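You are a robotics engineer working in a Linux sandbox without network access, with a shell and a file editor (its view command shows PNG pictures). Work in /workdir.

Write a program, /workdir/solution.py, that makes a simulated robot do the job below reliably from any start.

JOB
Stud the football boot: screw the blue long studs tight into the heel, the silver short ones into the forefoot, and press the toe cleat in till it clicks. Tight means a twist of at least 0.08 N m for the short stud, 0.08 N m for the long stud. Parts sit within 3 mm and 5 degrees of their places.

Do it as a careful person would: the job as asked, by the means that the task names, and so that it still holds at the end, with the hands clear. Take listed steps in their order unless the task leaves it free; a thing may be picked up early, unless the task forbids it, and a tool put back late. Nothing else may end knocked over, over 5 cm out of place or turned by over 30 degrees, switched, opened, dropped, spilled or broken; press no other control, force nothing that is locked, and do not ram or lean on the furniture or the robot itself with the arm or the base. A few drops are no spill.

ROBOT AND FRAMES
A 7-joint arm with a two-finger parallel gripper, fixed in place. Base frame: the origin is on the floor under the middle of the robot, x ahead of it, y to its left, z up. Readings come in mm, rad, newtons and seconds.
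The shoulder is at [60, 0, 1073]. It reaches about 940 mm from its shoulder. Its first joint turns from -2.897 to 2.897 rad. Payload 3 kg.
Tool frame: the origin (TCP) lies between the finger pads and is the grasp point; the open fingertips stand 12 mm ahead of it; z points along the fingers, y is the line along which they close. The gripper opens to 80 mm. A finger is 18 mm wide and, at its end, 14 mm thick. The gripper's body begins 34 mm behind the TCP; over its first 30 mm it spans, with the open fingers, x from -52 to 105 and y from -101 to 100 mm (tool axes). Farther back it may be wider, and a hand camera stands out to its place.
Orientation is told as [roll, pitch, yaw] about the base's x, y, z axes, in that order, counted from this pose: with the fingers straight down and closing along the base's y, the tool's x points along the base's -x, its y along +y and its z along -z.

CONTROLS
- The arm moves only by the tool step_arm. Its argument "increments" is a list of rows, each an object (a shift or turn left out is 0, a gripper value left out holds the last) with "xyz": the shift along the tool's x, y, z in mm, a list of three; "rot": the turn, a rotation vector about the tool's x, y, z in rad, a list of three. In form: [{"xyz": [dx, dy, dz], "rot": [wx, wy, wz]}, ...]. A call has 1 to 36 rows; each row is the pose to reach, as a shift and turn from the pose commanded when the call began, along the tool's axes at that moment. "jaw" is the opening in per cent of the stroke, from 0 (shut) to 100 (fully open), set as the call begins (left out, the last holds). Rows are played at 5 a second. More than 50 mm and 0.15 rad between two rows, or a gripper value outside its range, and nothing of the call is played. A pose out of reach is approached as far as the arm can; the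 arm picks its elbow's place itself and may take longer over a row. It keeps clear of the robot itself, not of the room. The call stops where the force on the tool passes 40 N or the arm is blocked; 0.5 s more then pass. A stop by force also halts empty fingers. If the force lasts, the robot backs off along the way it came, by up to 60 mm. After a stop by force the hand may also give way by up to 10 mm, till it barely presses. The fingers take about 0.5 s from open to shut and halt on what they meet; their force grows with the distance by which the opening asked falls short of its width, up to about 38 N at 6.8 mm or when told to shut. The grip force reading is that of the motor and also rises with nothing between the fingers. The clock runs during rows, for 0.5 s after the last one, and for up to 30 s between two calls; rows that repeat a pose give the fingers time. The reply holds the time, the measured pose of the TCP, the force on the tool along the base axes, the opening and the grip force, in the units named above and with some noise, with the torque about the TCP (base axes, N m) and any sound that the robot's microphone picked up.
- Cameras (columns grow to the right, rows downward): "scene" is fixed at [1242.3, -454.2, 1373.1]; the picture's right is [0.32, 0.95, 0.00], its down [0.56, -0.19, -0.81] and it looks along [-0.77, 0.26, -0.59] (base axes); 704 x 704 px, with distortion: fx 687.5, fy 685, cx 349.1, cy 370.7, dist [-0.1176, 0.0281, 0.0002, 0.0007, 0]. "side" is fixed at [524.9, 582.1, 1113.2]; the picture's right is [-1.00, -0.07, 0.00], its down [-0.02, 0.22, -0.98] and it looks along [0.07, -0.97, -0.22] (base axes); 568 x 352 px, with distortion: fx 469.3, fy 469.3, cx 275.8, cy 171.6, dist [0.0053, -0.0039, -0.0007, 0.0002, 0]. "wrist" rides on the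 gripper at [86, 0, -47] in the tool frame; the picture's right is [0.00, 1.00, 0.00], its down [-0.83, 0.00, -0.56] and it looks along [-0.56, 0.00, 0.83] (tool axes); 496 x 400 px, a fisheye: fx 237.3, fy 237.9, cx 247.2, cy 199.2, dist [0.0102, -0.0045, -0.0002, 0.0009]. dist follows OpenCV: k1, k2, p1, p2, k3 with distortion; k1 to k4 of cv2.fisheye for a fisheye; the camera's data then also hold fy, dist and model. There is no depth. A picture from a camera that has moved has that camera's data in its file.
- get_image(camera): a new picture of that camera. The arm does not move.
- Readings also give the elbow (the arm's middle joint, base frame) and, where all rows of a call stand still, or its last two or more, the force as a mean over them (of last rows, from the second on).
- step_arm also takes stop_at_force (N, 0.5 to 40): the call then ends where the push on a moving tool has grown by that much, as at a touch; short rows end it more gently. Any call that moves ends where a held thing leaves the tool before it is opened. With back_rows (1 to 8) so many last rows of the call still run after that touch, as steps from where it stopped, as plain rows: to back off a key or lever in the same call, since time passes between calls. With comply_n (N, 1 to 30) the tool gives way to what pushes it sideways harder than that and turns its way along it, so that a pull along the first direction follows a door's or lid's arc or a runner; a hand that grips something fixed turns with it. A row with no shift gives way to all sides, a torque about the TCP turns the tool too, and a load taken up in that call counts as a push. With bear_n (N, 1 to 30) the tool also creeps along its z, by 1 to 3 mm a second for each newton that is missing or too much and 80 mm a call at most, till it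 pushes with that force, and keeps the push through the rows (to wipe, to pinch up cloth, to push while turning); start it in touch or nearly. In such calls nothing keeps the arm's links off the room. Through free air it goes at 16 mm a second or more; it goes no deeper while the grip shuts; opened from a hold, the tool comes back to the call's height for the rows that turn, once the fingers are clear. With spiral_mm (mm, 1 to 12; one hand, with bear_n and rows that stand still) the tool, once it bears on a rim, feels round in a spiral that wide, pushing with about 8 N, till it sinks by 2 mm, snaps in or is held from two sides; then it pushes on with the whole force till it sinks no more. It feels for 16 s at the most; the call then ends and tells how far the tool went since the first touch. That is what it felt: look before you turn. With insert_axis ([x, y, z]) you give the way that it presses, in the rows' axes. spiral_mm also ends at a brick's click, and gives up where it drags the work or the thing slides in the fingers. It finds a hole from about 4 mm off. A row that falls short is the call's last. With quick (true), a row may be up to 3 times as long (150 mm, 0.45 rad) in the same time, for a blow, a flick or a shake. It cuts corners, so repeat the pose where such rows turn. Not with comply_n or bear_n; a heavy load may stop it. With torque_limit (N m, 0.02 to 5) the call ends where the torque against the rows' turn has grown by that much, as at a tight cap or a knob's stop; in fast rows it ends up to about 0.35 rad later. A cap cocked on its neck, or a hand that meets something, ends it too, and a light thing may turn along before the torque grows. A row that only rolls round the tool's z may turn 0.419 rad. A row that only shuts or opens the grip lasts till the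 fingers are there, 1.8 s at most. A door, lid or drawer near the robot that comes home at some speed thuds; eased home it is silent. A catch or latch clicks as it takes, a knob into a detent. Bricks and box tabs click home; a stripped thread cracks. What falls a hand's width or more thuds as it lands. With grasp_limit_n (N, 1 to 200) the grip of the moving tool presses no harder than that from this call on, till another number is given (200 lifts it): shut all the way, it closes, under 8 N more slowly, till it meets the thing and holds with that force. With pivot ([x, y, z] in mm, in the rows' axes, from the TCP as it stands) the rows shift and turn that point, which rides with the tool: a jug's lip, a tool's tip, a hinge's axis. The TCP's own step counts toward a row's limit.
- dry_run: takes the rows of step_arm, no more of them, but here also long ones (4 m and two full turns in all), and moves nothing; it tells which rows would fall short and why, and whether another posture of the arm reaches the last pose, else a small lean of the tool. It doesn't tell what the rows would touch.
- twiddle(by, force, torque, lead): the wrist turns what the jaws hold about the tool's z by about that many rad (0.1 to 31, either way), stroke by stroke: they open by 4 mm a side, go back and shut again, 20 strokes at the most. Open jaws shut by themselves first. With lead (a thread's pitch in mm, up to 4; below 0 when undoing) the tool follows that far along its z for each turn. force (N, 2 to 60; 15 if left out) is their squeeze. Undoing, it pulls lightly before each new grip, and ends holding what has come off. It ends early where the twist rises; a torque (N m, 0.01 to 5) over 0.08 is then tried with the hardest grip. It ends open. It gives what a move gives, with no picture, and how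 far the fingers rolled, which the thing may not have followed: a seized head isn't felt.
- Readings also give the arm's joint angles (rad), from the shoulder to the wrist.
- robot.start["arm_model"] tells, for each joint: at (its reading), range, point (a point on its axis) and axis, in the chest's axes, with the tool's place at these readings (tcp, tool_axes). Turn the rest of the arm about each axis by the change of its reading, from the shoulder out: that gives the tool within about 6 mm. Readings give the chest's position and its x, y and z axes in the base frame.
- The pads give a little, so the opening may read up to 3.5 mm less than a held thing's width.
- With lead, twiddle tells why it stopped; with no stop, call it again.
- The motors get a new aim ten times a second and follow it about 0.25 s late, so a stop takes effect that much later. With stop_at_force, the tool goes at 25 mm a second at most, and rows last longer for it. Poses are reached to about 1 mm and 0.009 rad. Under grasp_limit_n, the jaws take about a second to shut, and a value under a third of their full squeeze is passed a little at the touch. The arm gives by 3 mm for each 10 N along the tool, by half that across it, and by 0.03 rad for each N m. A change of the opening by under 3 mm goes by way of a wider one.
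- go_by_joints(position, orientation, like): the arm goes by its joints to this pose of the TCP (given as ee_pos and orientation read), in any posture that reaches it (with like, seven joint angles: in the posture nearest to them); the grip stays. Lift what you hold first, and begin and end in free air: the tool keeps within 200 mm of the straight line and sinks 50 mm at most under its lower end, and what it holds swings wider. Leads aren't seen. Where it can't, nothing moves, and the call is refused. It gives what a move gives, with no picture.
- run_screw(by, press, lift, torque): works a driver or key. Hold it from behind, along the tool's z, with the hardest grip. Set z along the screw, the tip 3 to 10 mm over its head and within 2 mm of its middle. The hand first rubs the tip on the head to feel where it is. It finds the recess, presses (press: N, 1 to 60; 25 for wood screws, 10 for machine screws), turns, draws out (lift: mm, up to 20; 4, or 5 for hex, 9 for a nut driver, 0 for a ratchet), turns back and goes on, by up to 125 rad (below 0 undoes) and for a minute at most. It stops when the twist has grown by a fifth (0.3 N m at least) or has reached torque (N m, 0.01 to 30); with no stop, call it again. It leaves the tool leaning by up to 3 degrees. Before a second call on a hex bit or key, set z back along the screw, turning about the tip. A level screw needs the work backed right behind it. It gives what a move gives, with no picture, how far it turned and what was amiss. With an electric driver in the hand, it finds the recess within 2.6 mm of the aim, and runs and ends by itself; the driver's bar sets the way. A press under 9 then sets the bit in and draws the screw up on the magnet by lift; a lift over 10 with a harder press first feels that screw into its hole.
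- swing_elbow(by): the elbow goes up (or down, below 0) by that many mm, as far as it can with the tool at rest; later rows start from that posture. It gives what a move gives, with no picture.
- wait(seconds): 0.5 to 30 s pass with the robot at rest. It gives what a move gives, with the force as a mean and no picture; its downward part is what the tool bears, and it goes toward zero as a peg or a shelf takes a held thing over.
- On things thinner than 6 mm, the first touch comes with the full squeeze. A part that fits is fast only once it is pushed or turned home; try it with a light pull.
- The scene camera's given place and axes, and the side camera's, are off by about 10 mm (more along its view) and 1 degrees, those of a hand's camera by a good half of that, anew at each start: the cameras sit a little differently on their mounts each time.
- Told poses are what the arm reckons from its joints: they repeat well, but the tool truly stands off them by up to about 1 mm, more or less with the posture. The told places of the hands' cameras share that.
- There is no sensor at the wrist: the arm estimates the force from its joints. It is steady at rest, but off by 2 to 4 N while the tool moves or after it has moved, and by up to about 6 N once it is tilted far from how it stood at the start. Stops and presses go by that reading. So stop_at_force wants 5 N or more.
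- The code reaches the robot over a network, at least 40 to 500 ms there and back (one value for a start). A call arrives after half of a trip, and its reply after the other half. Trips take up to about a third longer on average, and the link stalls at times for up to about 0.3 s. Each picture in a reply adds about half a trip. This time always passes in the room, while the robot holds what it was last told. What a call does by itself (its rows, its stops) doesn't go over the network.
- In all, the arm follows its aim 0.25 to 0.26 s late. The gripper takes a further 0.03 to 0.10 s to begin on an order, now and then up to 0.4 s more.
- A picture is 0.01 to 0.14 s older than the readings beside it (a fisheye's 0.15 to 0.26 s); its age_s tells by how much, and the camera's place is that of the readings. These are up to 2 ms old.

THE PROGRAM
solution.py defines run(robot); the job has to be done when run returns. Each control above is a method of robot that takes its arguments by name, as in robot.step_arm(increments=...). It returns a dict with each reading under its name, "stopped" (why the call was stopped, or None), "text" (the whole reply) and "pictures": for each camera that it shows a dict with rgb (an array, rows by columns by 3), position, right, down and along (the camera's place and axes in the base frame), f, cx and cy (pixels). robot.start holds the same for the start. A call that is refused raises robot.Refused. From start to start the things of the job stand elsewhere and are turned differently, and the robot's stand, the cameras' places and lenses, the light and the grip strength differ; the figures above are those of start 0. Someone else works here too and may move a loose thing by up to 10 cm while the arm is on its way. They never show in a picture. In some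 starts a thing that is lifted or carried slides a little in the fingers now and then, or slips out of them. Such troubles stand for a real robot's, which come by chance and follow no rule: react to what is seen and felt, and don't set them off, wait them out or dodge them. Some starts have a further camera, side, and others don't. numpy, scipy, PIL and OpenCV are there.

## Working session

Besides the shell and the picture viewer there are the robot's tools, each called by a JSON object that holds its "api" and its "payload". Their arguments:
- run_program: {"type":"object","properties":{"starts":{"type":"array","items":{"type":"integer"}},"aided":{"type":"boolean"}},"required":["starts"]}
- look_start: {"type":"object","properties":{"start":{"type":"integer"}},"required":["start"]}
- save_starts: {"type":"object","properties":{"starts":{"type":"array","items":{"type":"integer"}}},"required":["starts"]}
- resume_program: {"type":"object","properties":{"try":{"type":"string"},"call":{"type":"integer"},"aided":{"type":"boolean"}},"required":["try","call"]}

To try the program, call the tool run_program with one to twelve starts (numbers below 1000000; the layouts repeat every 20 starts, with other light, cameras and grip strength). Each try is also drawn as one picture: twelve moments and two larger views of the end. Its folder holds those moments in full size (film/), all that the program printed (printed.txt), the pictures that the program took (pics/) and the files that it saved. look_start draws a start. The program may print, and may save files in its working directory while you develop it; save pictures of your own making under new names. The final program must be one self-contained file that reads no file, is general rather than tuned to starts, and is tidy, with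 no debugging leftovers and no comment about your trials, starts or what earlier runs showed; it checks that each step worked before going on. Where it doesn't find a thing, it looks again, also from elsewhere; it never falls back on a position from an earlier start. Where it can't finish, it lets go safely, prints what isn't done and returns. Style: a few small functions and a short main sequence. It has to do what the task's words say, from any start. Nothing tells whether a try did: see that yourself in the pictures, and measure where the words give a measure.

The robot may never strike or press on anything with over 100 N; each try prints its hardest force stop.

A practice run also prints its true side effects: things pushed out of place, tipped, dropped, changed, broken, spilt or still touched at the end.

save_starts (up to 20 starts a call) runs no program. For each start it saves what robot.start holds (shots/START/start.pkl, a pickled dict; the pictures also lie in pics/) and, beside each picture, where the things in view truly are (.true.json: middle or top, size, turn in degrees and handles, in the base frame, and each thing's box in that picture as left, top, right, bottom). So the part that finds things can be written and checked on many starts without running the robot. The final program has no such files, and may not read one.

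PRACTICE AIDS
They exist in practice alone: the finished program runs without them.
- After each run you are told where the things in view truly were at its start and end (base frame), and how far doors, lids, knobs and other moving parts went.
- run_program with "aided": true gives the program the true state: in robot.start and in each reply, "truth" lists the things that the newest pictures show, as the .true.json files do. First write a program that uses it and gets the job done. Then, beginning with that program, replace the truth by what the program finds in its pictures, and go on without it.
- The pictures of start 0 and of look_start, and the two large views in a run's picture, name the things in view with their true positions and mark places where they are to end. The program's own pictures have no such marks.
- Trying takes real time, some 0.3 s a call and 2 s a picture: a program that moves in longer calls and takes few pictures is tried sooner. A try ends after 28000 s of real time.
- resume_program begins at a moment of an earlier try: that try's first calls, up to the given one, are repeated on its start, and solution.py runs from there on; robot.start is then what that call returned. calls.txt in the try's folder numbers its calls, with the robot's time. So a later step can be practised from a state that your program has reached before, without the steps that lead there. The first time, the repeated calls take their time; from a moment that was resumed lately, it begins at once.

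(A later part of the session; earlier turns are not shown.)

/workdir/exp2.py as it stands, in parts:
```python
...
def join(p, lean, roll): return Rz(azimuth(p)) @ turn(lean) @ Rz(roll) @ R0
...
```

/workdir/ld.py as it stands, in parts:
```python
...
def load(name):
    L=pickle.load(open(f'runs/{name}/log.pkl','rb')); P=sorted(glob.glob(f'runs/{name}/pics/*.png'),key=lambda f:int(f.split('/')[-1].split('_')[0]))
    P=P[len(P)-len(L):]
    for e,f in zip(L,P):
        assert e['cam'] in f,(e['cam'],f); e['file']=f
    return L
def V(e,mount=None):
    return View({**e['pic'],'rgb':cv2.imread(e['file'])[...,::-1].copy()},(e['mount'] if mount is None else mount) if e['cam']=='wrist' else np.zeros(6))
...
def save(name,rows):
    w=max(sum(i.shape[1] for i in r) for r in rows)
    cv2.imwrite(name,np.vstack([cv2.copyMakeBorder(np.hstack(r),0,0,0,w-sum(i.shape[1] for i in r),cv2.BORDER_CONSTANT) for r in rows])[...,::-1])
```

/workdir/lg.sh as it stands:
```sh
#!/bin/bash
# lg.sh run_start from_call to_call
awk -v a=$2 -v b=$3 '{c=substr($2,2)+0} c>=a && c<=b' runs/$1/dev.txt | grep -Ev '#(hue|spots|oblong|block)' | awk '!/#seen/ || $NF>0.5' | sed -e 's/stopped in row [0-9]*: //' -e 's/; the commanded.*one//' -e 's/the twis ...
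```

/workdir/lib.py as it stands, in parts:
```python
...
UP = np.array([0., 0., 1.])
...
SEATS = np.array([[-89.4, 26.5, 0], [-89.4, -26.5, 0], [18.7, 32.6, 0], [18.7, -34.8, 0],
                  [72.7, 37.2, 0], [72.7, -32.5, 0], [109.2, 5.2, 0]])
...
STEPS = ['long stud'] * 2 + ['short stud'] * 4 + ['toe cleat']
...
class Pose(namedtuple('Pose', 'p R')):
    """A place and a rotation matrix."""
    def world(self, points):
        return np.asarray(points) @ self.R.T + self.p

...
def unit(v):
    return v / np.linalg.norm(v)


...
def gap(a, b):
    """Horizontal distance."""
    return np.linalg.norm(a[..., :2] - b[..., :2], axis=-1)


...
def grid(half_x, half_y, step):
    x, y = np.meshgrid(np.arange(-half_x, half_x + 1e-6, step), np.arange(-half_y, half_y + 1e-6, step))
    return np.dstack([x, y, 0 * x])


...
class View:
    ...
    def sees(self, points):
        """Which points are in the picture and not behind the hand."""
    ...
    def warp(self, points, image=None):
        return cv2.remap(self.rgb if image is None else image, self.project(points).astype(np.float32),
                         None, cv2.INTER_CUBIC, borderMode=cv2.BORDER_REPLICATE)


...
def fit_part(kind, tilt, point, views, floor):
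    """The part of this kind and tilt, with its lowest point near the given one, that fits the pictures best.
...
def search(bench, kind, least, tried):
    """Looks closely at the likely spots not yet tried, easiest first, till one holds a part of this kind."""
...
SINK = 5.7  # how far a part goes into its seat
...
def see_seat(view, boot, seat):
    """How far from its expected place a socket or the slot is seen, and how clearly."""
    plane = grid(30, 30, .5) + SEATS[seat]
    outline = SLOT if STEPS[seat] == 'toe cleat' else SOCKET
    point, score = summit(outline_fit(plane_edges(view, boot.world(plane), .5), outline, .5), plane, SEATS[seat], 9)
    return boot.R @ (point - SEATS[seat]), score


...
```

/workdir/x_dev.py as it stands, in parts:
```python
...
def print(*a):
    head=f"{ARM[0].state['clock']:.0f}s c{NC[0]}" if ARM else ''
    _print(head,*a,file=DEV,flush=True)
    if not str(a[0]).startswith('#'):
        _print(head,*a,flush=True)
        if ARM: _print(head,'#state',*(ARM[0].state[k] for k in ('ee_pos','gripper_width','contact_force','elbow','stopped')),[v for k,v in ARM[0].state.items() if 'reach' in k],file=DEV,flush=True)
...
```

```bash
cd /workdir; grep -hE "#stopped|Setback|#heard" runs/034_start{125,128,129,132,139}/dev.txt | cut -c1-200; ./lg.sh 034_start125 150 235 200
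```

```text
505s c174 #stopped stopped in row 1: the force on the tool passed its limit at 40 N (the readings a [497.8, 250.1, 740.6] 15.2
663s c189 Setback: the stud did not screw tight.
1410s c387 #stopped stopped in row 22: the held thing left the tool; the commanded pose is now the m [507.9, 271.2, 752.7] 0.0
1410s c387 Setback: the hand met something or lost what it held.
1956s c557 #stopped stopped in row 16: the held thing left the tool; the commanded pose is now the m [513.2, 258.1, 750.9] 0.0
1956s c557 Setback: the hand met something or lost what it held.
2063s c614 #stopped stopped in row 9: the held thing left the tool; the commanded pose is now the me [509.2, 252.7, 752.2] 0.0
2063s c614 Setback: the hand met something or lost what it held.
2517s c757 #heard snap
1180s c278 #stopped stopped in row 6: the held thing left the tool; the commanded pose is now the me [563.1, 342.3, 752.0] 0.0
1180s c278 Setback: the hand met something or lost what it held.
1988s c504 #heard snap
1167s c364 #heard thud
1167s c364 #stopped stopped in row 15: the held thing left the tool; the commanded pose is now the m [140.4, 746.2, 867.9] 0.0
1167s c364 Setback: the hand met something or lost what it held.
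2141s c632 Setback: the seat for the toe cleat is not free where it was.
2274s c696 #heard snap
1027s c231 #stopped stopped in row 9: the held thing left the tool; the commanded pose is now the me [660.3, 319.7, 842.5] 0.0
1027s c231 Setback: the hand met something or lost what it held.
1771s c435 #heard snap
1715s c422 #stopped stopped in row 1: the held thing left the tool; the commanded pose is now the me [330.3, 371.8, 752.9] 0.0
1715s c422 Setback: the hand met something or lost what it held.
1972s c556 #heard snap
c157 #set down [0. 0.2 1.2] 17.5
c160 #views [(1.3, 110, 80, 790), (1.3, -110, 220, 790), (1.3, -10, 320, 790)]
c167 #fit 0.47 [('l', 0, 299, 0.91, 0), ('l', 180, -25, 0.42, -1)]
c167 #fit 0.27 [('t', 90, -98, 0.31, -1), ('t', 0, -127, 0.27, -2)]
c167 #seen [('long stud', 0, [497.9, 250.5, 729.5])]
c167 #grip 0.31 margin 3.5 angles [170. 0. -0.] in hand [ 0. -0. 10.] open 26.2 release None
c173 #lowered False [ 0.2 -0.1 0.2]
c174 #stopped the force on the tool passed its limit at 40 N (the readings a [497.8, 250.1, 740.6] 15.2
c174 #width 15.2 expected 16.2 force 43.9
c181 #seat 1 [-2.8 -2.4 -0. ] 0.96 lean 0.0
c183 #contact [-0.6 0.5 -0.9]
c184 #spiral [-0.7 0.5 -0.9] it sank and bears again, or is held from two sides
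c185 #twiddle 13.509 6 [-0. 0.4 0.4] 25.7 1.021 None
c187 #twiddle 13.509 6 [-0.1 -0. 5.3] 25.7 0.935 None
c189 #twiddle 9.163 5 [-0.3 0.5 6.9] 15.8 -0.274 the force on the tool passed its limit at 40 N (the readings are from after the stop)
c189 Setback: the stud did not screw tight.
c189 #state [265.0, 722.0, 879.6] 15.8 [0.9, -0.4, -0.8] [185.9, 268.8, 1209.1] the force on the tool passed its limit at 40 N (the readings are from after the stop) []
c210 #boot 0.61 [[0.2, 1.2, 0.0], [-1.7, 1.6, 0.0]]
c210 #survey s0.69@308,357 s0.65@483,321 s0.60@336,332 s0.34@409,439 s0.31@433,386 s0.27@439,377 s0.23@284,231 s0.34@179,684 s0.31@258,809 s0.30@226,828 s0.30@254,817 s0.28@170,637 s0.28@350,564 s0.27
c211 #views [(1.3, 54, 340, 932), (1.3, -106, 180, 932), (1.3, 154, 80, 932)]
c219 #seated [(244, 0.92, -2), (114, 0.63, -2), (-67, 0.35, 0)] [0.5 1.5 3.8] [0.55, 0.43, 0.53]
c225 #twiddle 2.007 4 [-1.6 1.3 3.5] 28.7 -1.009 TORQ
c229 #twist -0.44
c230 #twist -0.3
c230 #tight [15.2, 15.5, 16.8] 44.0
c232 #views [(1.3, 74, 360, 932), (1.3, -6, 280, 932), (1.3, -166, 120, 932)]
```

```bash
cd /workdir && for s in runs/034*; do echo $s; grep -h "#seat " $s/dev.txt | cut -d' ' -f4- | tr '\n' '|' | sed 's/  */ /g; s/lean //g'; echo; done
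```

```text
runs/034_start120
0 [ 0.5 -0. -0. ] 0.96 0.0|1 [0. 0. 0.] 0.96 0.0|2 [-0.1 0.2 0. ] 0.77 0.0|3 [-0.1 0. 0. ] 0.84 0.0|4 [-0.1 -0.1 -0. ] 0.77 0.0|5 [ 0.1 -0.2 -0. ] 0.79 0.0|6 [ 1.1 1.5 -0. ] 1.17 0.0|
runs/034_start122
0 [ 0.2 -0.1 0. ] 0.63 0.0|1 [ 0.4 -0.2 0. ] 0.68 0.0|2 [ 0.5 -0.1 -0. ] 0.68 0.0|3 [-0.2 0.5 -0. ] 0.62 0.0|4 [-0.2 -0.3 0. ] 0.68 0.0|5 [-0. 0. -0.] 0.74 0.0|6 [ 1. 1.1 -0. ] 1.23 0.0|
runs/034_start125
0 [-0.6 -0.6 -0. ] 0.93 0.0|1 [-2.8 -2.4 -0. ] 0.96 0.0|2 [0.5 1. 0. ] 0.78 0.0|3 [-0.7 0.4 -0. ] 0.85 0.0|4 [0.9 0.2 0. ] 0.92 0.0|5 [0.3 0.5 0. ] 0.93 0.0|6 [1.4 1.8 0. ] 0.98 0.0|
runs/034_start128
0 [0.1 0.5 0. ] 0.56 0.0|1 [0.8 0.7 0. ] 0.54 0.0|2 [ 0.1 -0. -0. ] 0.65 0.0|3 [ 0.2 -0.3 -0. ] 0.64 0.0|4 [-0.6 -0.2 0. ] 0.73 0.0|5 [-0.2 -0.1 0. ] 0.68 0.0|6 [1. 0.4 0. ] 0.89 0.0|
runs/034_start129
0 [1.1 0.4 0. ] 0.8 0.0|1 [ 1.1 -0.2 -0. ] 0.81 0.0|2 [-0.6 -0.7 -0. ] 0.78 0.0|3 [ 0.5 -0.1 -0. ] 0.87 0.0|4 [-0.3 -0.1 -0. ] 0.85 0.0|5 [0.7 0.3 0. ] 0.89 0.0|6 [6.5 1. 0. ] 0.86 0.0|6 [1.9 0.8 0. ] 0.85 0.0|
runs/034_start131
0 [-0.5 -0.3 -0. ] 1.08 0.0|1 [-0.7 -0.2 -0. ] 1.14 0.0|2 [-0.5 2.5 -0. ] 1.07 0.0|3 [-1.7 2.4 -0. ] 0.92 0.0|4 [2.4 1.2 0. ] 1.12 0.0|5 [-0.4 1. -0. ] 1.16 0.0|6 [ 4.5 2.6 -0.1] 0.98 0.0|6 [ 3.7 1.2 -0. ] 0.84 0.0|
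runs/034_start132
0 [-0.4 0.6 0. ] 0.75 0.0|1 [1.1 0.5 0. ] 0.79 0.0|2 [-0.6 0.3 0. ] 0.85 0.0|3 [0.5 0.1 0. ] 0.77 0.0|4 [-0.4 0.2 0. ] 0.79 0.0|5 [ 0.8 -0.1 -0. ] 0.81 0.0|6 [0.8 1.5 0. ] 0.91 0.0|
runs/034_start133
0 [-0.6 0.1 -0. ] 0.74 0.0|1 [-0. 0.2 0. ] 0.8 0.0|2 [ 0.6 -0. 0. ] 0.75 0.0|3 [-0.4 -0.3 -0. ] 0.69 0.0|4 [0.6 0.2 0. ] 0.69 0.0|5 [-0.3 -0.1 -0. ] 0.72 0.0|6 [ 0.8 -1.9 -0. ] 0.67 0.0|
runs/034_start134
0 [ 2.3 -0.2 -0.1] 0.75 3.0|1 [ 0.2 -0.2 -0. ] 0.62 6.0|2 [-0.2 -0. -0. ] 0.79 0.0|3 [-0.3 -0.3 -0. ] 0.7 0.0|4 [0.3 0.4 0. ] 0.66 0.0|5 [0.2 0. 0. ] 0.59 0.0|6 [ 2.7 0.6 -0. ] 0.93 0.0|
runs/034_start135
0 [-1. 0.6 -0. ] 0.64 0.0|1 [0.4 0.6 0. ] 0.69 0.0|2 [-0.4 -0.1 -0. ] 0.72 0.0|3 [ 1. -0.5 0. ] 0.57 0.0|4 [-0.2 -1.2 -0. ] 0.62 0.0|5 [ 1. -0.3 0. ] 0.55 0.0|6 [ 2.9 1.7 -0. ] 0.7 0.0|
runs/034_start136
0 [1. 1. 0.] 0.62 0.0|1 [ 0.4 -1. -0. ] 0.63 0.0|2 [-0.8 -0.4 -0. ] 0.58 0.0|3 [-0.2 -1. -0. ] 0.55 0.0|4 [-0.1 -0.7 -0. ] 0.52 0.0|5 [ 0.1 -0.8 -0. ] 0.51 0.0|6 [ 1.4 1.1 -0. ] 1.08 0.0|
runs/034_start139
0 [-0.3 -0.3 0. ] 0.93 0.0|1 [-0.7 0.1 -0. ] 0.89 0.0|2 [ 0.6 -0.3 0. ] 1.13 0.0|3 [-0.2 -0.3 0. ] 0.95 0.0|4 [ 0.7 -0. 0. ] 1.14 0.0|5 [-0. 0.3 -0. ] 0.94 0.0|6 [-1.2 -0.5 -0. ] 0.94 0.0|
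```

```bash
cd /workdir && ./lg.sh 034_start139 405 470 200; sed -n '418,424p' runs/034_start139/calls.txt | cut -c1-300; echo; sed -n '172,176p;185,191p' runs/034_start125/calls.txt | cut -c1-300
```

```text
c412 #fit 0.62 [('t', 90, 601, 1.17, 2), ('t', 0, 75, 0.55, -2)]
c412 #fit 0.19 [('s', 40, -148, 0.22, -2), ('t', 90, -151, 0.26, 2)]
c412 #fit 0.18 [('t', 0, -144, 0.26, 1), ('t', 180, -148, 0.31, 0)]
c412 #fit 0.17 [('t', 90, -164, 0.25, -1), ('t', 0, -167, 0.24, -1)]
c412 #seen [('toe cleat', 90, [323.4, 379.5, 725.9])]
c412 #grip 2.1 margin 3.5 angles [-45. 52. -0.] in hand [-6.5 -0. 9.9] open 37.9 release -32
c416 #lowered False [-0.3 0.3 -0.2]
c417 #width 27.3 expected 27.9 force 24.5
c422 #stopped the held thing left the tool; the commanded pose is now the me [330.3, 371.8, 752.9] 0.0
c422 Setback: the hand met something or lost what it held.
c422 #state [330.3, 371.8, 752.9] 0.0 [-0.6, 0.2, 0.5] [223.2, 148.0, 1314.1] the held thing left the tool []
c436 #survey s0.26@139,717 s0.23@91,641 s0.23@-57,532 s0.23@-59,597 s0.22@119,684 s0.21@-21,573 s0.57@311,389 s0.52@319,398 s0.37@221,466 s0.25@303,407 s0.25@208,242 s0.24@139,424 s0.22@188,263 s0.22@
c436 #views [(1.3, 57, 360, 790), (1.3, -103, 200, 790), (1.3, 157, 100, 790)]
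c444 #fit 0.6 [('t', 90, 463, 1.04, 1), ('t', 0, 15, 0.47, 1)]
c444 #fit 0.28 [('t', 0, -113, 0.29, 0), ('t', 90, -136, 0.29, 2)]
c444 #fit 0.23 [('t', 0, -84, 0.34, -2), ('t', 90, -117, 0.3, -1)]
c444 #seen [('toe cleat', 90, [316.5, 392.7, 725.9])]
c444 #grip 2.56 margin 3.5 angles [-129. 0. -0.] in hand [ 0. -0.5 6.8] open 30.0 release 0
c448 #lowered True [ 0.4 -0.3 -0.7]
c450 #width 19.2 expected 20.0 force 23.8
c457 #set down [-0.1 0.6 -0.2] 19.2
c460 #views [(1.5, 107, 340, 786), (1.3, -2, 300, 786), (1.3, -162, 140, 786)]
c467 #fit 0.51 [('t', 90, 654, 1.21, 2), ('t', 180, 8, 0.46, -2)]
c467 #fit 0.37 [('t', 90, -24, 0.4, 2), ('t', 0, -24, 0.41, 2)]
c467 #fit 0.21 [('t', 0, -11, 0.44, -2), ('t', 90, -35, 0.41, 2)]
c467 #fit 0.2 [('t', 90, -133, 0.27, 1), ('s', 40, -172, 0.2, -1)]
c467 #seen [('toe cleat', 90, [307.6, 394.2, 725.9])]
c467 #grip 2.56 margin 3.5 angles [27. 0. -0.] in hand [-0. -0.5 6.8] open 30.0 release 0
418 1707.5 s step_arm
419 1707.7 s get_image
420 1711.5 s step_arm
421 1713.9 s swing_elbow
422 1714.7 s step_arm
423 1715.8 s step_arm
424 1716.9 s step_arm

172 501.8 s step_arm
173 504.0 s step_arm
174 504.9 s step_arm
175 505.8 s step_arm
176 505.9 s get_image
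185 572.8 s twiddle
186 575.2 s step_arm
187 624.2 s twiddle
188 626.7 s step_arm
189 663.4 s twiddle
190 664.5 s step_arm
191 665.5 s step_arm
```

```bash
cd /workdir && for s in runs/034*; do echo $s; grep -hE "#twiddle|#tight|#spiral" $s/dev.txt | sed -e 's/the twist at the wrist rose to the torque asked for/T/' -e 's/it sank and bears again, or is held from two sides/ok/' -e 's/  */ /g' -e 's/\[ /[/' -e 's/ \]/]/'| awk '/#spiral/{printf "\n  sp %s %s %s %s:",$4,$5,$6,$7} /#twiddle/{printf " %.1f@%s%s",$4,$8,($11=="None"?"":$11)} /#tight/{printf " |%d| ",NF-5}'; echo; done | cut -c1-170
```

```text
runs/034_start120

  sp [-0.5 0. 0.4] stopped: 13.5@0.6] 13.5@5.6] 10.4@6.5]T |1| 
  sp [-0.3 -0.1 1.] stopped: 13.5@1.3] 13.5@6.6] 10.6@6.4]T |1| 
  sp [-0.1 0.4 1.1] stopped: 13.5@1.5] 13.5@5.9] 10.4@6.5]T |1| 
  sp [-1.6 -0.3 0.6] stopped: 13.5@1.1] 13.5@6.3] 10.6@6.3]T |1| 
  sp [0.3 0.2 1.1] stopped: 13.5@1.5] 13.5@6.2] 10.4@5.3]T |1| 
  sp [-0.6 0. 0.2] stopped: 13.5@1.8] 13.5@5.] 10.6@5.8]T |1| 
runs/034_start122

  sp [-0.3 0.6 1.3] stopped: 13.5@2.4] 13.5@6.9] 10.3@6.9]T |1| 
  sp [0. 0.7 1.2] stopped: 13.5@2.1] 13.5@7.] 10.3@6.9]T |1| 
  sp [0.7 0.9 0.5] stopped: 13.5@1.9] 13.5@6.6] 10.6@6.5]T |1| 
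  sp [-0. 0.6 0.5] stopped: 13.5@1.9] 13.5@6.1] 10.1@4.8]T |5| 
  sp [-0.4 0.8 -0.4] stopped: 13.5@1.] 13.5@6.2] 10.6@5.6]T |1| 
  sp [-0.2 0.6 1.] stopped: 13.5@2.8] 13.5@6.4] 10.6@6.5]T |2| 
runs/034_start125

  sp [1. 0.4 0.2] stopped: 13.5@2.6] 13.5@3.6] 10.2@5.7]T |2| 
  sp [-0.7 0.5 -0.9] stopped: 13.5@0.4] 13.5@5.3] 9.2@6.9]the 2.0@3.5]T |2| 
  sp [0.5 1.8 2.2] stopped: 13.5@4.9] 13.5@6.4] 10.1@6.4]T |2| 
  sp [0.1 1.5 0.8] stopped: 13.5@2.2] 13.5@6.6] 10.6@6.6]T |2| 
  sp [-0.1 1.4 0.8] stopped: 13.5@2.4] 13.5@6.6] 10.6@6.9]T |1| 
  sp [-0.5 0.8 0.1] stopped: 13.5@2.7] 13.5@6.9] 10.1@7.]T |2| 
runs/034_start128

  sp [0.1 0.8 2.] stopped: 13.5@3.4] 13.5@8.] 10.6@6.1]T |1| 
  sp [0.3 0.4 2.1] stopped: 13.5@3.3] 13.5@7.6] 10.4@6.7]T |1| 
  sp [-1. 0.5 1.6] stopped: 13.5@2.9] 13.5@6.8] 10.6@6.]T |1| 
  sp [-0.9 0.5 0.9] stopped: 13.5@2.8] 13.5@7.3] 10.2@6.6]T |1| 
  sp [0.1 0.7 0.1] stopped: 13.5@1.5] 13.5@6.4] 10.4@6.3]T |2| 
  sp [-0.2 0.7 1.5] stopped: 13.5@3.3] 13.5@6.9] 10.2@6.8]T |1| 
runs/034_start129

  sp [-0.3 0.4 1.7] stopped: 13.5@3.5] 13.5@7.7] 10.6@6.3]T |2| 
  sp [-0.4 0.3 1.6] stopped: 13.5@3.7] 13.5@7.8] 10.6@6.7]T |1| 
  sp [-0.5 0.3 1.2] stopped: 13.5@4.1] 13.5@6.7] 10.4@7.5]T |1| 
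  sp [-0.4 0.1 1.1] stopped: 13.5@3.1] 13.5@7.7] 10.2@5.9]T |1| 
  sp [-1.6 0.4 0.4] stopped: 13.5@2.3] 13.5@7.3] 10.7@6.5]T |1| 
  sp [-0.7 0.4 1.8] stopped: 13.5@3.2] 13.5@8.2] 10.5@7.4]T |1| 
runs/034_start131

  sp [-0.1 0.4 0.6] stopped: 13.5@1.9] 13.5@5.9] 10.6@6.4]T |1| 
  sp [-3.2 3.9 -1.1] None: 13.5@2.2] 13.5@4.9] 10.6@4.6]T |1| 
  sp [-3.3 4.2 2.2] stopped: 13.5@4.2] 13.5@8.8] 10.4@6.9]T |1| 
  sp [-2.7 0.9 2.6] stopped: 13.5@5.] 13.5@6.4] 10.4@7.]T |1| 
  sp [-0.8 1.3 4.2] stopped: 13.5@4.] 13.5@7.6] 10.7@7.2]T |1| 
  sp [-1.4 0.7 3.3] stopped: 13.5@3.7] 13.5@6.7] 10.2@6.6]T |1| 
runs/034_start132

  sp [0.7 -0.8 -0.5] stopped: 13.5@-0.] 13.5@5.6] 10.6@4.9]T |1| 
  sp [0.4 -1.1 1.3] stopped: 13.5@3.8] 13.5@7.6] 10.4@5.6]T |1| 
  sp [0.6 -1. 0.8] stopped: 13.5@2.2] 13.5@6.] 10.4@6.4]T |1| 
  sp [-0.1 -1.2 1.] stopped: 13.5@2.9] 13.5@5.6] 10.2@6.5]T |1| 
  sp [0.9 -0.9 0.8] stopped: 13.5@2.5] 13.5@6.2] 10.7@7.4]T |1| 
  sp [0.4 -0.9 0.6] stopped: 13.5@1.8] 13.5@6.7] 10.5@6.9]T |1| 
runs/034_start133

  sp [0.7 0.8 1.6] stopped: 13.5@2.2] 13.5@6.5] 10.5@6.5]T |1| 
  sp [1.1 0.7 0.4] stopped: 13.5@2.1] 13.5@6.2] 10.5@6.6]T |1| 
  sp [-0. 0.9 1.5] stopped: 13.5@3.6] 13.5@6.7] 10.6@6.7]T |1| 
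  sp [0.7 0.6 1.2] stopped: 13.5@3.4] 13.5@6.8] 10.3@6.4]T |1| 
  sp [0.6 0.5 2.5] stopped: 13.5@4.5] 13.5@7.5] 10.6@7.]T |1| 
  sp [0.1 0.6 1.9] stopped: 13.5@3.4] 13.5@5.6] 10.6@6.7]T |1| 
runs/034_start134

  sp [-0.5 0.8 0.6] stopped: 13.5@1.5] 13.5@5.2] 10.5@5.1]T |1| 
  sp [-0.3 0.8 0.8] stopped: 13.5@0.9] 13.5@4.6] 10.5@6.]T |1| 
  sp [-0. 0.9 1.5] stopped: 13.5@4.4] 13.5@7.1] 10.4@6.9]T |1| 
  sp [-0.1 0.9 0.6] stopped: 13.5@3.] 13.5@6.1] 10.4@7.]T |1| 
  sp [0.1 0.9 1.2] stopped: 13.5@3.] 13.5@7.4] 10.6@5.2]T |1| 
  sp [0.4 0.6 0.3] stopped: 13.5@1.9] 13.5@6.9] 10.6@6.2]T |1| 
runs/034_start135

  sp [0.9 0.7 0.9] stopped: 13.5@1.9] 13.5@6.9] 10.3@6.9]T |1| 
  sp [0.5 0.8 -0.3] stopped: 13.5@1.] 13.5@6.3] 10.3@5.1]T |1| 
  sp [0.3 -0.7 2.3] stopped: 13.5@4.4] 13.5@7.] 10.6@6.7]T |1| 
  sp [0.1 0.1 1.5] stopped: 13.5@2.8] 13.5@5.3] 10.6@6.3]T |1| 
  sp [0.4 -0.1 2.4] stopped: 13.5@4.6] 13.5@7.4] 10.4@6.9]T |1| 
  sp [1.1 0.3 0.8] stopped: 13.5@2.6] 13.5@6.4] 10.6@6.8]T |1| 
runs/034_start136

  sp [0.1 0.7 2.] stopped: 13.5@4.1] 13.5@7.7] 10.4@7.3]T |2| 
  sp [0.1 1.1 1.1] stopped: 13.5@2.] 13.5@7.1] 10.4@6.9]T |2| 
  sp [-0.6 0.9 1.5] stopped: 13.5@3.] 13.5@6.9] 10.6@5.3]T |1| 
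  sp [-0.1 0.3 0.4] stopped: 13.5@1.4] 13.5@6.1] 10.6@6.2]T |2| 
  sp [-1.3 0.7 0.8] stopped: 13.5@2.1] 13.5@6.2] 10.6@6.3]T |2| 
  sp [-0.8 0.4 0.9] stopped: 13.5@0.4] 13.5@5.9] 10.3@5.7]T |2| 
runs/034_start139

  sp [-0.1 -0.9 0.8] stopped: 13.5@2.9] 13.5@7.4] 10.4@6.2]T |1| 
  sp [-0.2 -0.1 2.4] None: 13.5@4.7] 13.5@7.] 10.4@7.4]T |1| 
  sp [-0. -0.7 2.3] stopped: 13.5@5.] 13.5@6.1] 10.2@7.4]T |1| 
  sp [0.6 -0.2 1.7] stopped: 13.5@3.4] 13.5@7.6] 10.4@7.7]T |1| 
  sp [0.2 -0.5 1.6] stopped: 13.5@2.9] 13.5@8.1] 10.5@7.3]T |1| 
  sp [-0.6 -0.1 1.1] stopped: 13.5@1.6] 13.5@6.7] 10.5@7.3]T |1| 
```

```bash
cd /workdir && cat > z.py <<'E'
from ld import *
rows=[];row=[]
for s in (129,131,134,135,120,139):
    L=load(f'034_start{s}')
    for e in [e for e in L if e['who'].startswith('offer') and e['extra']['kind']=='toe cleat']:
        v=V(e); boot=Pose(*e['extra']['boot'])
        end=[t for t in L[-1]['truth'] if t['name']=='toe cleat'][0]['centre']
        off,sc=see_seat(v,boot,6)
        R=Pose(*e['pose']).R
        print(s,(off@R).round(1),round(sc,2),'true',((np.array(end)-boot.world(SEATS[6]))@R).round(1))
        im=cv2.resize(v.warp(boot.world(grid(30,30,.25)+SEATS[6])),(300,300))
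        row.append(im)
        if len(row)==4: rows.append(row); row=[]
if row: rows.append(row)
save('v/a.png',rows)
E
python3 z.py
```

```text
129 [6.5 0.9 0. ] 0.86 true [ 0.8  2.7 -3.9]
129 [1.9 0.8 0. ] 0.85 true [ 0.8  2.7 -3.9]
131 [ 4.5  2.6 -0.1] 0.98 true [ 2.1  3.3 -0.7]
131 [ 3.6  1.2 -0. ] 0.84 true [ 1.   2.  -0.7]
134 [ 2.7  0.5 -0. ] 0.93 true [ 0.1  1.2 -3.9]
135 [ 2.9  1.7 -0. ] 0.7 true [-0.3  0.2 -3.4]
120 [1.1 1.5 0. ] 1.17 true [ 0.6  0.4 -3.8]
139 [-1.2 -0.5 -0. ] 0.94 true [-0.4 -1.8 -3.6]
```

View /workdir/v/a.png

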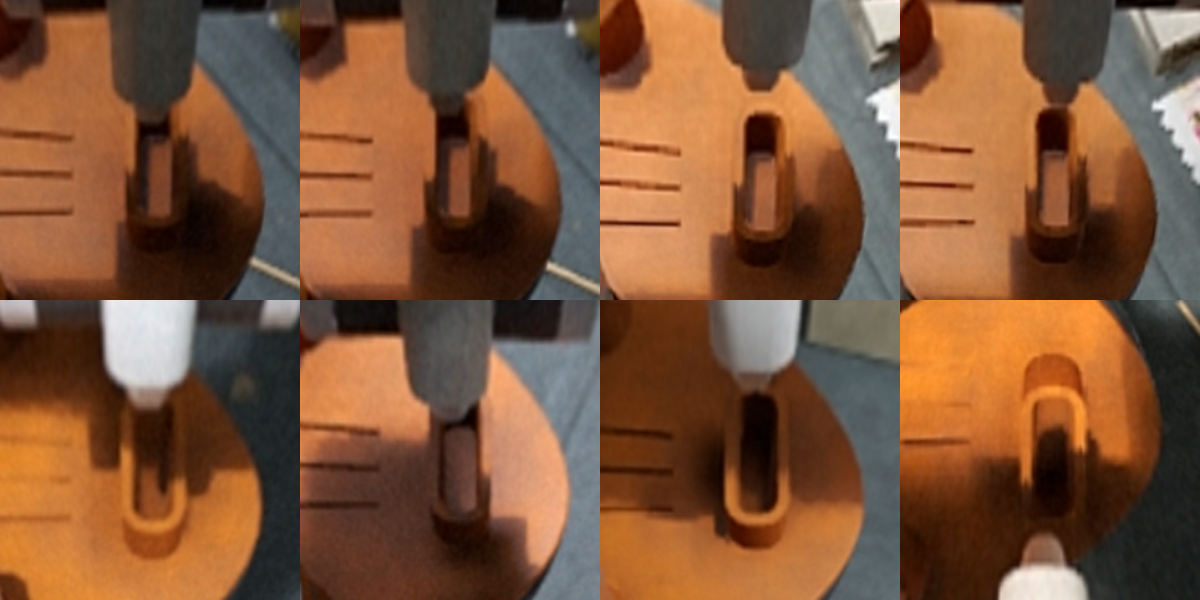

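```bash
cd /workdir && cat > z.py <<'E'
from ld import *
R=[]
for s in (120,122,128,129,132,133,134,135,136,139):
    L=load(f'034_start{s}')
    e0=[e for e in L if 'boot' in e['extra']][0]; boot=Pose(*e0['extra']['boot']); mount=e0['mount']
    for e in [e for e in L if e['who'].startswith('calibrate')][:8]:
        v=V(e,mount)
        for seat in range(7):
            p=boot.world(SEATS[seat]); d=v.camera.p-p
            if not v.sees(p+grid(15,15,30)).all(): continue
            off,sc=see_seat(v,boot,seat)
            R.append((seat==6,np.degrees(np.arccos(unit(d)[2])),np.linalg.norm(d),np.linalg.norm(off),sc))
R=np.array(R)
for slot in (0,1):
    for a,b in ((0,15),(15,25),(25,35),(35,45),(45,70)):
        m=R[(R[:,0]==slot)&(R[:,1]>=a)&(R[:,1]<b)]
        if len(m): print(slot,a,b,len(m),'dist',m[:,2].mean().round(),'off',np.percentile(m[:,3],[50,90,100]).round(1),'score',np.percentile(m[:,4],[0,10,50]).round(2))
E
python3 z.py
```

```text
0 0 15 39 dist 153.0 off [0.4 1.  2. ] score [0.47 0.68 1.  ]
0 15 25 74 dist 150.0 off [0.4 0.8 1.7] score [0.52 0.78 1.  ]
0 25 35 112 dist 173.0 off [0.4 1.  2. ] score [0.52 0.66 0.93]
0 35 45 102 dist 181.0 off [0.4 1.1 2.8] score [0.48 0.64 0.9 ]
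0 45 70 49 dist 186.0 off [0.4 1.4 2.9] score [0.49 0.62 0.93]
1 0 15 1 dist 118.0 off [2.1 2.1 2.1] score [1.22 1.22 1.22]
1 25 35 10 dist 164.0 off [1.4 2.9 3.9] score [0.92 0.98 1.06]
1 35 45 22 dist 196.0 off [1.  1.4 3.3] score [0.72 0.87 1.01]
1 45 70 16 dist 212.0 off [1.  1.6 1.9] score [0.75 0.79 0.93]
```

```bash
cd /workdir && cat > z.py <<'E'
from ld import *
A=[]
for s in (120,122,125,128,129,131,132,133,134,135,136,139):
    L=load(f'034_start{s}')
    boot=Pose(*L[-1]['extra']['boot']); T={}
    for e in L[-3:]:
        for t in e['truth']:
            if t['name'] in STEPS: T[gap(boot.world(SEATS),np.array(t['centre'])).argmin()]=t['centre']
    if len(T)<7: print(s,len(T)); continue
    P=np.array([T[k] for k in range(7)])[:,:2]; z=P[:,0]+1j*P[:,1]; m=SEATS[:,0]+1j*SEATS[:,1]
    r=((z[:6]-z[:6].mean())*np.conj(m[:6]-m[:6].mean())).sum(); r/=abs(r)
    d=(z-z[:6].mean())/r+m[:6].mean()-m; A.append(d); print(s,d[6].round(1))
print(np.mean(A,0).round(2))
R=[]
for s in (120,122,128,129,132,133,134,135,136,139):
    L=load(f'034_start{s}')
    e0=[e for e in L if 'boot' in e['extra']][0]; boot=Pose(*e0['extra']['boot']); mount=e0['mount']
    for e in [e for e in L if e['who'].startswith('calibrate')][:8]:
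        v=V(e,mount); p=boot.world(SEATS[6]); d=v.camera.p-p
        if not v.sees(p+grid(15,15,30)).all(): continue
        off,sc=see_seat(v,boot,6); R.append([*(off@boot.R)[:2],*(d@boot.R/d[2])[:2]])
R=np.array(R); print(np.median(R,0))
for k in (0,1): print(np.linalg.lstsq(np.c_[np.ones(len(R)),R[:,2+k]],R[:,k],rcond=None)[:2])
E
python3 z.py
```

```text
120 (1.9-0j)
122 (1.2+0.2j)
125 (1.8+0.4j)
128 (1.4+0.6j)
129 (1.5+0.6j)
131 (1.7+0.7j)
132 (1.4+0.4j)
133 (1.5-0j)
134 (1.6+0.4j)
135 (1+0.7j)
136 (1.8+0.4j)
139 (1.5+1.4j)
[ 0.13-0.04j -0.04-0.16j  0.04+0.11j -0.14+0.14j  0.12+0.02j -0.12-0.06j
  1.52+0.48j]
[ 0.62211642  0.20679879 -0.80111901 -0.17949357]
(array([0.77135835, 0.30660108]), array([48.84586059]))
(array([0.30361255, 0.88510484]), array([24.25122164]))
```

```bash
cd /workdir && grep -h "#oblong" runs/03[04]*/dev.txt runs/028*/dev.txt | awk '{print $NF}' | sort -n | tr '\n' ' '; echo; grep -h "#boot" runs/03[04]*/dev.txt | cut -c1-100; grep -h "#block" runs/034*/dev.txt | awk '{print $4}' | sort -n | head -8 | tr '\n' ' '; echo; grep -hE "#press|#seated" runs/034*/dev.txt | grep -A1 press | cut -c1-170; python3 - <<'E'
import pickle,glob,json,numpy as np
from ld import *
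print({tuple(np.round(pickle.load(open(f,'rb'))['chest position'])) for f in glob.glob('shots/*/start.pkl')})
for s in (120,122,125,128,129,131,132,133,134,135,136,139):
    L=load(f'034_start{s}'); print(s,[t['tilt'] for t in L[-1]['truth'] if t['name'] in STEPS],end='; ')
E
```

```text
0.23 0.24 0.25 0.26 0.26 0.26 0.26 0.26 0.26 0.27 0.27 0.27 0.27 0.27 0.28 0.28 0.29 0.29 0.29 0.3 0.3 0.3 0.3 0.3 0.3 0.31 0.31 0.31 0.36 0.44 0.46 0.47 0.47 0.5 0.51 0.53 0.53 0.57 0.59 0.59 0.6 0.6 0.6 0.6 0.61 0.61 0.62 0.63 0.63 0.63 0.64 0.64 0.64 0.65 0.66 0.69 0.7 0.89 0.94 0.96 0.97 1.04 1.05 1.05 1.06 1.07 1.07 1.07 1.07 1.11 1.11 1.12 1.13 1.14 1.15 1.15 1.16 1.16 1.16 1.17 1.17 1.17 1.18 1.18 1.18 1.19 1.19 1.19 1.19 1.19 1.2 1.21 1.21 1.21 1.22 1.23 1.24 1.24 1.24 1.25 1.25 1.25 1.25 1.26 1.26 1.26 1.26 1.26 1.27 1.29 1.31 1.32 1.37 1.37 1.38 1.38 1.39 1.41 
186s c98 #boot 0.76 [[0.5, 0.3, -0.0], [-0.3, -0.4, -0.0]]
220s c100 #boot 0.69 [[0.0, -0.2, 0.0], [-0.2, 0.1, 0.0]]
258s c107 #boot 0.66 [[-0.1, 0.4, -0.0], [0.4, -0.4, -0.0]]
152s c74 #boot 0.68 [[-0.6, 0.4, 0.0], [0.7, -0.4, 0.0]]
152s c74 #boot 0.69 [[-7.5, -5.8, -0.0], [-31.9, -21.4, -0.0]]
247s c124 #boot 0.68 [[-0.2, 0.6, 0.0], [0.6, -0.6, 0.0]]
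699s c210 #boot 0.61 [[0.2, 1.2, 0.0], [-1.7, 1.6, 0.0]]
2184s c658 #boot 0.29 [[0.0, 0.7, -0.0], [-0.7, 0.2, -0.0]]
1586s c358 #boot 0.31 [[4.0, -0.2, 0.1], [-0.6, 1.6, 0.1]]
0.42 0.43 0.43 0.45 0.45 0.48 0.49 0.5 
1769s c444 #press {'bear_n': 8, 'spiral_mm': 4} snap [ 724.6 -157.9  878.9] stopped in row 5: it sank and bears again, or is held from two sides; the commanded pose is no
1784s c453 #seated [(423, 1.01, -1), (306, 0.85, -2), (170, 0.67, -2)] [-1.  -1.   3.8] [0.93, 0.99, 0.82]
--
2517s c757 #press {'bear_n': 8, 'spiral_mm': 4} snap [275.7 519.  878.5] stopped in row 8: it sank and bears again, or is held from two sides; the commanded pose is now t
2533s c766 #seated [(466, 1.1, 0), (406, 1.01, -2), (142, 0.64, -2)] [ 0.  -1.5  3.8] [1.01, 0.82, 0.93]
--
1988s c504 #press {'bear_n': 8, 'spiral_mm': 4} snap [399.  658.4 878.8] stopped in row 6: it sank and bears again, or is held from two sides; the commanded pose is now t
2002s c512 #seated [(521, 1.14, 0), (491, 1.09, -2), (160, 0.66, -2)] [-0.9  0.5  3.8] [0.79, 0.92, 0.67]
--
2274s c696 #press {'bear_n': 8, 'spiral_mm': 4} snap [-40.4 790.  878.4] stopped in row 8: it sank and bears again, or is held from two sides; the commanded pose is now t
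2288s c705 #seated [(446, 1.07, 0), (370, 0.96, -2), (63, 0.53, 0)] [-0.5  1.5  3.8] [1.07, 0.72, 0.91]
--
1662s c389 #press {'bear_n': 8, 'spiral_mm': 4} snap [173.5 787.6 878.5] stopped in row 8: it sank and bears again, or is held from two sides; the commanded pose is now t
1677s c398 #seated [(289, 0.86, -2), (63, 0.54, -1), (-49, 0.38, 0)] [2.  0.6 3.8] [0.59, 1.0, 0.71]
--
2144s c539 #press {'bear_n': 8, 'spiral_mm': 4} snap [565.5 442.2 878.4] stopped in row 8: it sank and bears again, or is held from two sides; the commanded pose is now t
2164s c548 #seated [(447, 1.06, -1), (290, 0.84, -2), (42, 0.5, 1)] [0.5 0.5 3.8] [0.88, 0.86, 0.76]
--
1567s c362 #press {'bear_n': 8, 'spiral_mm': 4} snap [508.2 425.4 878. ] stopped in row 8: it sank and bears again, or is held from two sides; the commanded pose is now t
1584s c371 #seated [(410, 1.01, -1), (167, 0.67, -2), (185, 0.69, -2)] [-0.9  0.5  3.8] [0.93, 0.96, 0.94]
--
1714s c430 #press {'bear_n': 8, 'spiral_mm': 4} snap [635.8 437.9 878.2] stopped in row 8: it sank and bears again, or is held from two sides; the commanded pose is now t
1729s c439 #seated [(447, 1.05, -1), (312, 0.86, -2), (132, 0.62, -2)] [ 2.  -1.6  3.8] [1.0, 0.9, 0.98]
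--
1750s c435 #press {'bear_n': 8, 'spiral_mm': 4} snap [413.9 450.5 878.4] stopped in row 6: it sank and bears again, or is held from two sides; the commanded pose is now t
1764s c444 #seated [(432, 1.05, 0), (371, 0.97, -2), (132, 0.63, 0)] [ 0.5 -0.6  3.8] [0.85, 0.8, 0.77]
--
1972s c556 #press {'bear_n': 8, 'spiral_mm': 4} snap [ 89.2 797.7 878.4] stopped in row 8: it sank and bears again, or is held from two sides; the commanded pose is now t
1990s c565 #seated [(462, 1.06, 0), (459, 1.06, -2), (48, 0.51, -2)] [0.  0.5 3.8] [0.76, 0.81, 0.64]
{(np.float64(-0.0), np.float64(0.0), np.float64(1073.0))}
120 [0, 0, 0, 0, 0, 0, 0]; 122 [0, 0, 0, 0, 0, 0, 0]; 125 [0, 0, 0, 0, 0, 0, 0]; 128 [0, 0, 0, 0, 0, 0, 0]; 129 [0, 0, 0, 0, 0, 0, 0]; 131 [0, 0, 0, 0, 0, 0, 0]; 132 [0, 0, 0, 0, 0, 0, 0]; 133 [0, 0, 0, 0, 0, 0, 0]; 134 [0, 0, 0, 0, 0, 0, 0]; 135 [0, 0, 0, 0, 0, 0, 0]; 136 [0, 0, 0, 0, 0, 0, 0]; 139 [0, 0, 0, 0, 0, 0, 0]; 
```

```bash
cd /workdir && python3 - <<'E'
import re,glob,ast
for f in sorted(glob.glob('runs/034*/dev.txt')):
    out=[]
    for l in open(f):
        if '#seated' in l:
            m=re.search(r'#seated (\[.*?\)\]) \[(.*?)\]',l); P=ast.literal_eval(m.group(1)); k=max(range(3),key=lambda i:P[i][0])
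            out.append(f"{P[k][1]:.2f}/{k*2.85+P[k][2]:.0f}")
    print(f[9:17],' '.join(out))
E
grep -h "#contact" runs/034*/dev.txt | sed 's/.*\[//; s/\]//' | awk '{print $3}' | sort -n | tr '\n' ' '; echo; grep -h "#lowered" runs/034*/dev.txt | sed 's/.*\[//; s/\]//' | awk '{print $3}' | sort -n | uniq -c | tr '\n' ' ' | sed 's/  */ /g'; echo; for f in runs/034*/dev.txt; do echo -n "$(grep -c '#width' $f) "; done
```

```text
start120 0.95/-1 0.94/-1 0.87/-1 0.90/-1 0.92/-1 0.92/-2 1.01/-1
start122 0.94/-1 0.95/-1 0.85/-1 0.80/1 0.79/-1 0.86/1 1.08/0
start125 0.93/1 0.92/-2 0.91/-2 0.85/-1 0.84/-1 0.91/1 0.91/-1 1.10/0
start128 0.92/-2 0.90/-1 0.73/1 0.71/1 0.74/1 0.77/1 1.14/0
start129 0.93/-1 0.89/-1 0.78/-1 0.84/-1 0.82/-1 0.71/-1 0.52/-2 1.07/0
start131 0.96/1 0.98/1 0.81/-2 0.79/-2 0.83/-2 0.90/-2 0.49/-2 0.86/-2
start132 1.00/-1 0.96/-1 0.84/-1 0.88/-1 0.85/-1 0.93/1 1.11/0
start133 0.92/1 0.91/1 0.90/-1 0.89/0 0.85/-1 0.93/-1 1.06/-1
start134 0.89/-2 0.93/-2 0.79/-2 0.76/-2 0.89/-2 0.82/-2 1.01/-1
start135 0.92/1 0.87/1 0.83/-1 0.84/1 0.86/-1 0.92/-1 1.05/-1
start136 0.88/-1 0.85/1 0.83/-1 0.85/-1 0.76/-1 0.83/-1 1.05/0
start139 1.00/1 1.04/1 0.95/1 0.92/1 0.90/1 0.97/2 1.06/0
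-1. -0.9 -0.8 -0.8 -0.4 -0.4 -0.1 -0.1 0.1 0.1 0.1 0.2 0.3 0.3 0.4 0.4 0.4 0.4 0.4 0.5 0.5 0.5 0.6 0.6 0.6 0.6 0.6 0.7 0.7 0.7 0.7 0.7 0.8 0.8 0.8 0.8 0.8 0.8 0.8 0.9 0.9 0.9 0.9 1. 1.1 1.1 1.1 1.1 1.1 1.1 1.2 1.2 1.3 1.3 1.3 1.3 1.4 1.4 1.4 1.5 1.5 1.6 1.6 1.6 1.6 1.7 1.7 1.8 1.9 1.9 2. 2.1 2.1 2.1 2.3 2.4 2.5 2.7 3.3 3.3 3.4 5.7 5.8 6.2 
 2 -1.2 2 -1.1 3 -1. 1 -0.9 9 -0.8 7 -0.7 6 -0.6 9 -0.5 16 -0.4 6 -0.3 20 -0.2 10 -0.1 3 -0. 10 0. 11 0.1 8 0.2 9 0.3 8 0.4 10 0.5 5 0.6 1 0.7 2 0.8 2 0.9 1 1. 1 1.1 
13 9 19 14 21 9 11 16 9 12 12 17 
```

```bash
cd /workdir && grep -h "#seated" runs/030*/dev.txt | cut -c1-130 | awk '$5+0<0.7 && $8+0<0.7'; grep -n "oblong" runs/030*/dev.txt runs/034*/dev.txt | awk '{print $NF}' | sort -n | head -5 | tr '\n' ' '; cat > z.py <<'E'
from ld import *
import lib
# fits of a stud on EMPTY neighbouring sockets, from the look_at_seat views
for s in (120,122,125,128,129,131,132,133,134,135,136,139):
    L=load(f'034_start{s}'); E=[e for e in L if e['who'].endswith('look_at_seat')]; out=[]
    for i,seat in ((0,1),(6+3*(s==125),3),(12+3*(s==125),5)):
        es=E[i:i+3]; views=[V(e) for e in es]; boot=Pose(*es[0]['extra']['boot']); point=boot.world(SEATS[seat])
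        if not all(v.sees(point+grid(12,12,24)).all() for v in views): views=[v for v in views if v.sees(point+grid(12,12,24)).all()]
        if len(views)<2: continue
        parts=[fit_part(STEPS[seat],0,point+z*UP,views,point[2]) for z in (-SINK,-SINK/2,0)]
        p=max(parts,key=lambda p:p.score); out.append((seat,len(views),round(float(p.fit),2)))
    print(s,out,flush=True)
E
python3 z.py
```

```text
0.89 0.94 0.96 0.97 1.07 120 [(1, 3, 0.29), (3, 3, 0.4), (5, 3, 0.3)]
122 [(1, 3, 0.33), (3, 3, 0.37), (5, 2, 0.45)]
125 [(1, 3, 0.35), (3, 3, 0.36), (5, 3, 0.38)]
128 [(1, 3, 0.39), (3, 3, 0.43), (5, 3, 0.42)]
129 [(1, 3, 0.36), (3, 2, 0.5), (5, 2, 0.49)]
131 [(1, 3, 0.3), (3, 3, 0.39), (5, 3, 0.44)]
132 [(1, 3, 0.44), (3, 3, 0.4), (5, 3, 0.44)]
133 [(1, 3, 0.42), (3, 2, 0.63), (5, 2, 0.58)]
134 [(1, 3, 0.32), (3, 2, 0.45), (5, 2, 0.49)]
135 [(1, 3, 0.37), (3, 3, 0.44), (5, 3, 0.37)]
136 [(1, 3, 0.3), (3, 3, 0.31), (5, 2, 0.5)]
139 [(1, 2, 0.58), (3, 2, 0.62), (5, 2, 0.63)]
```

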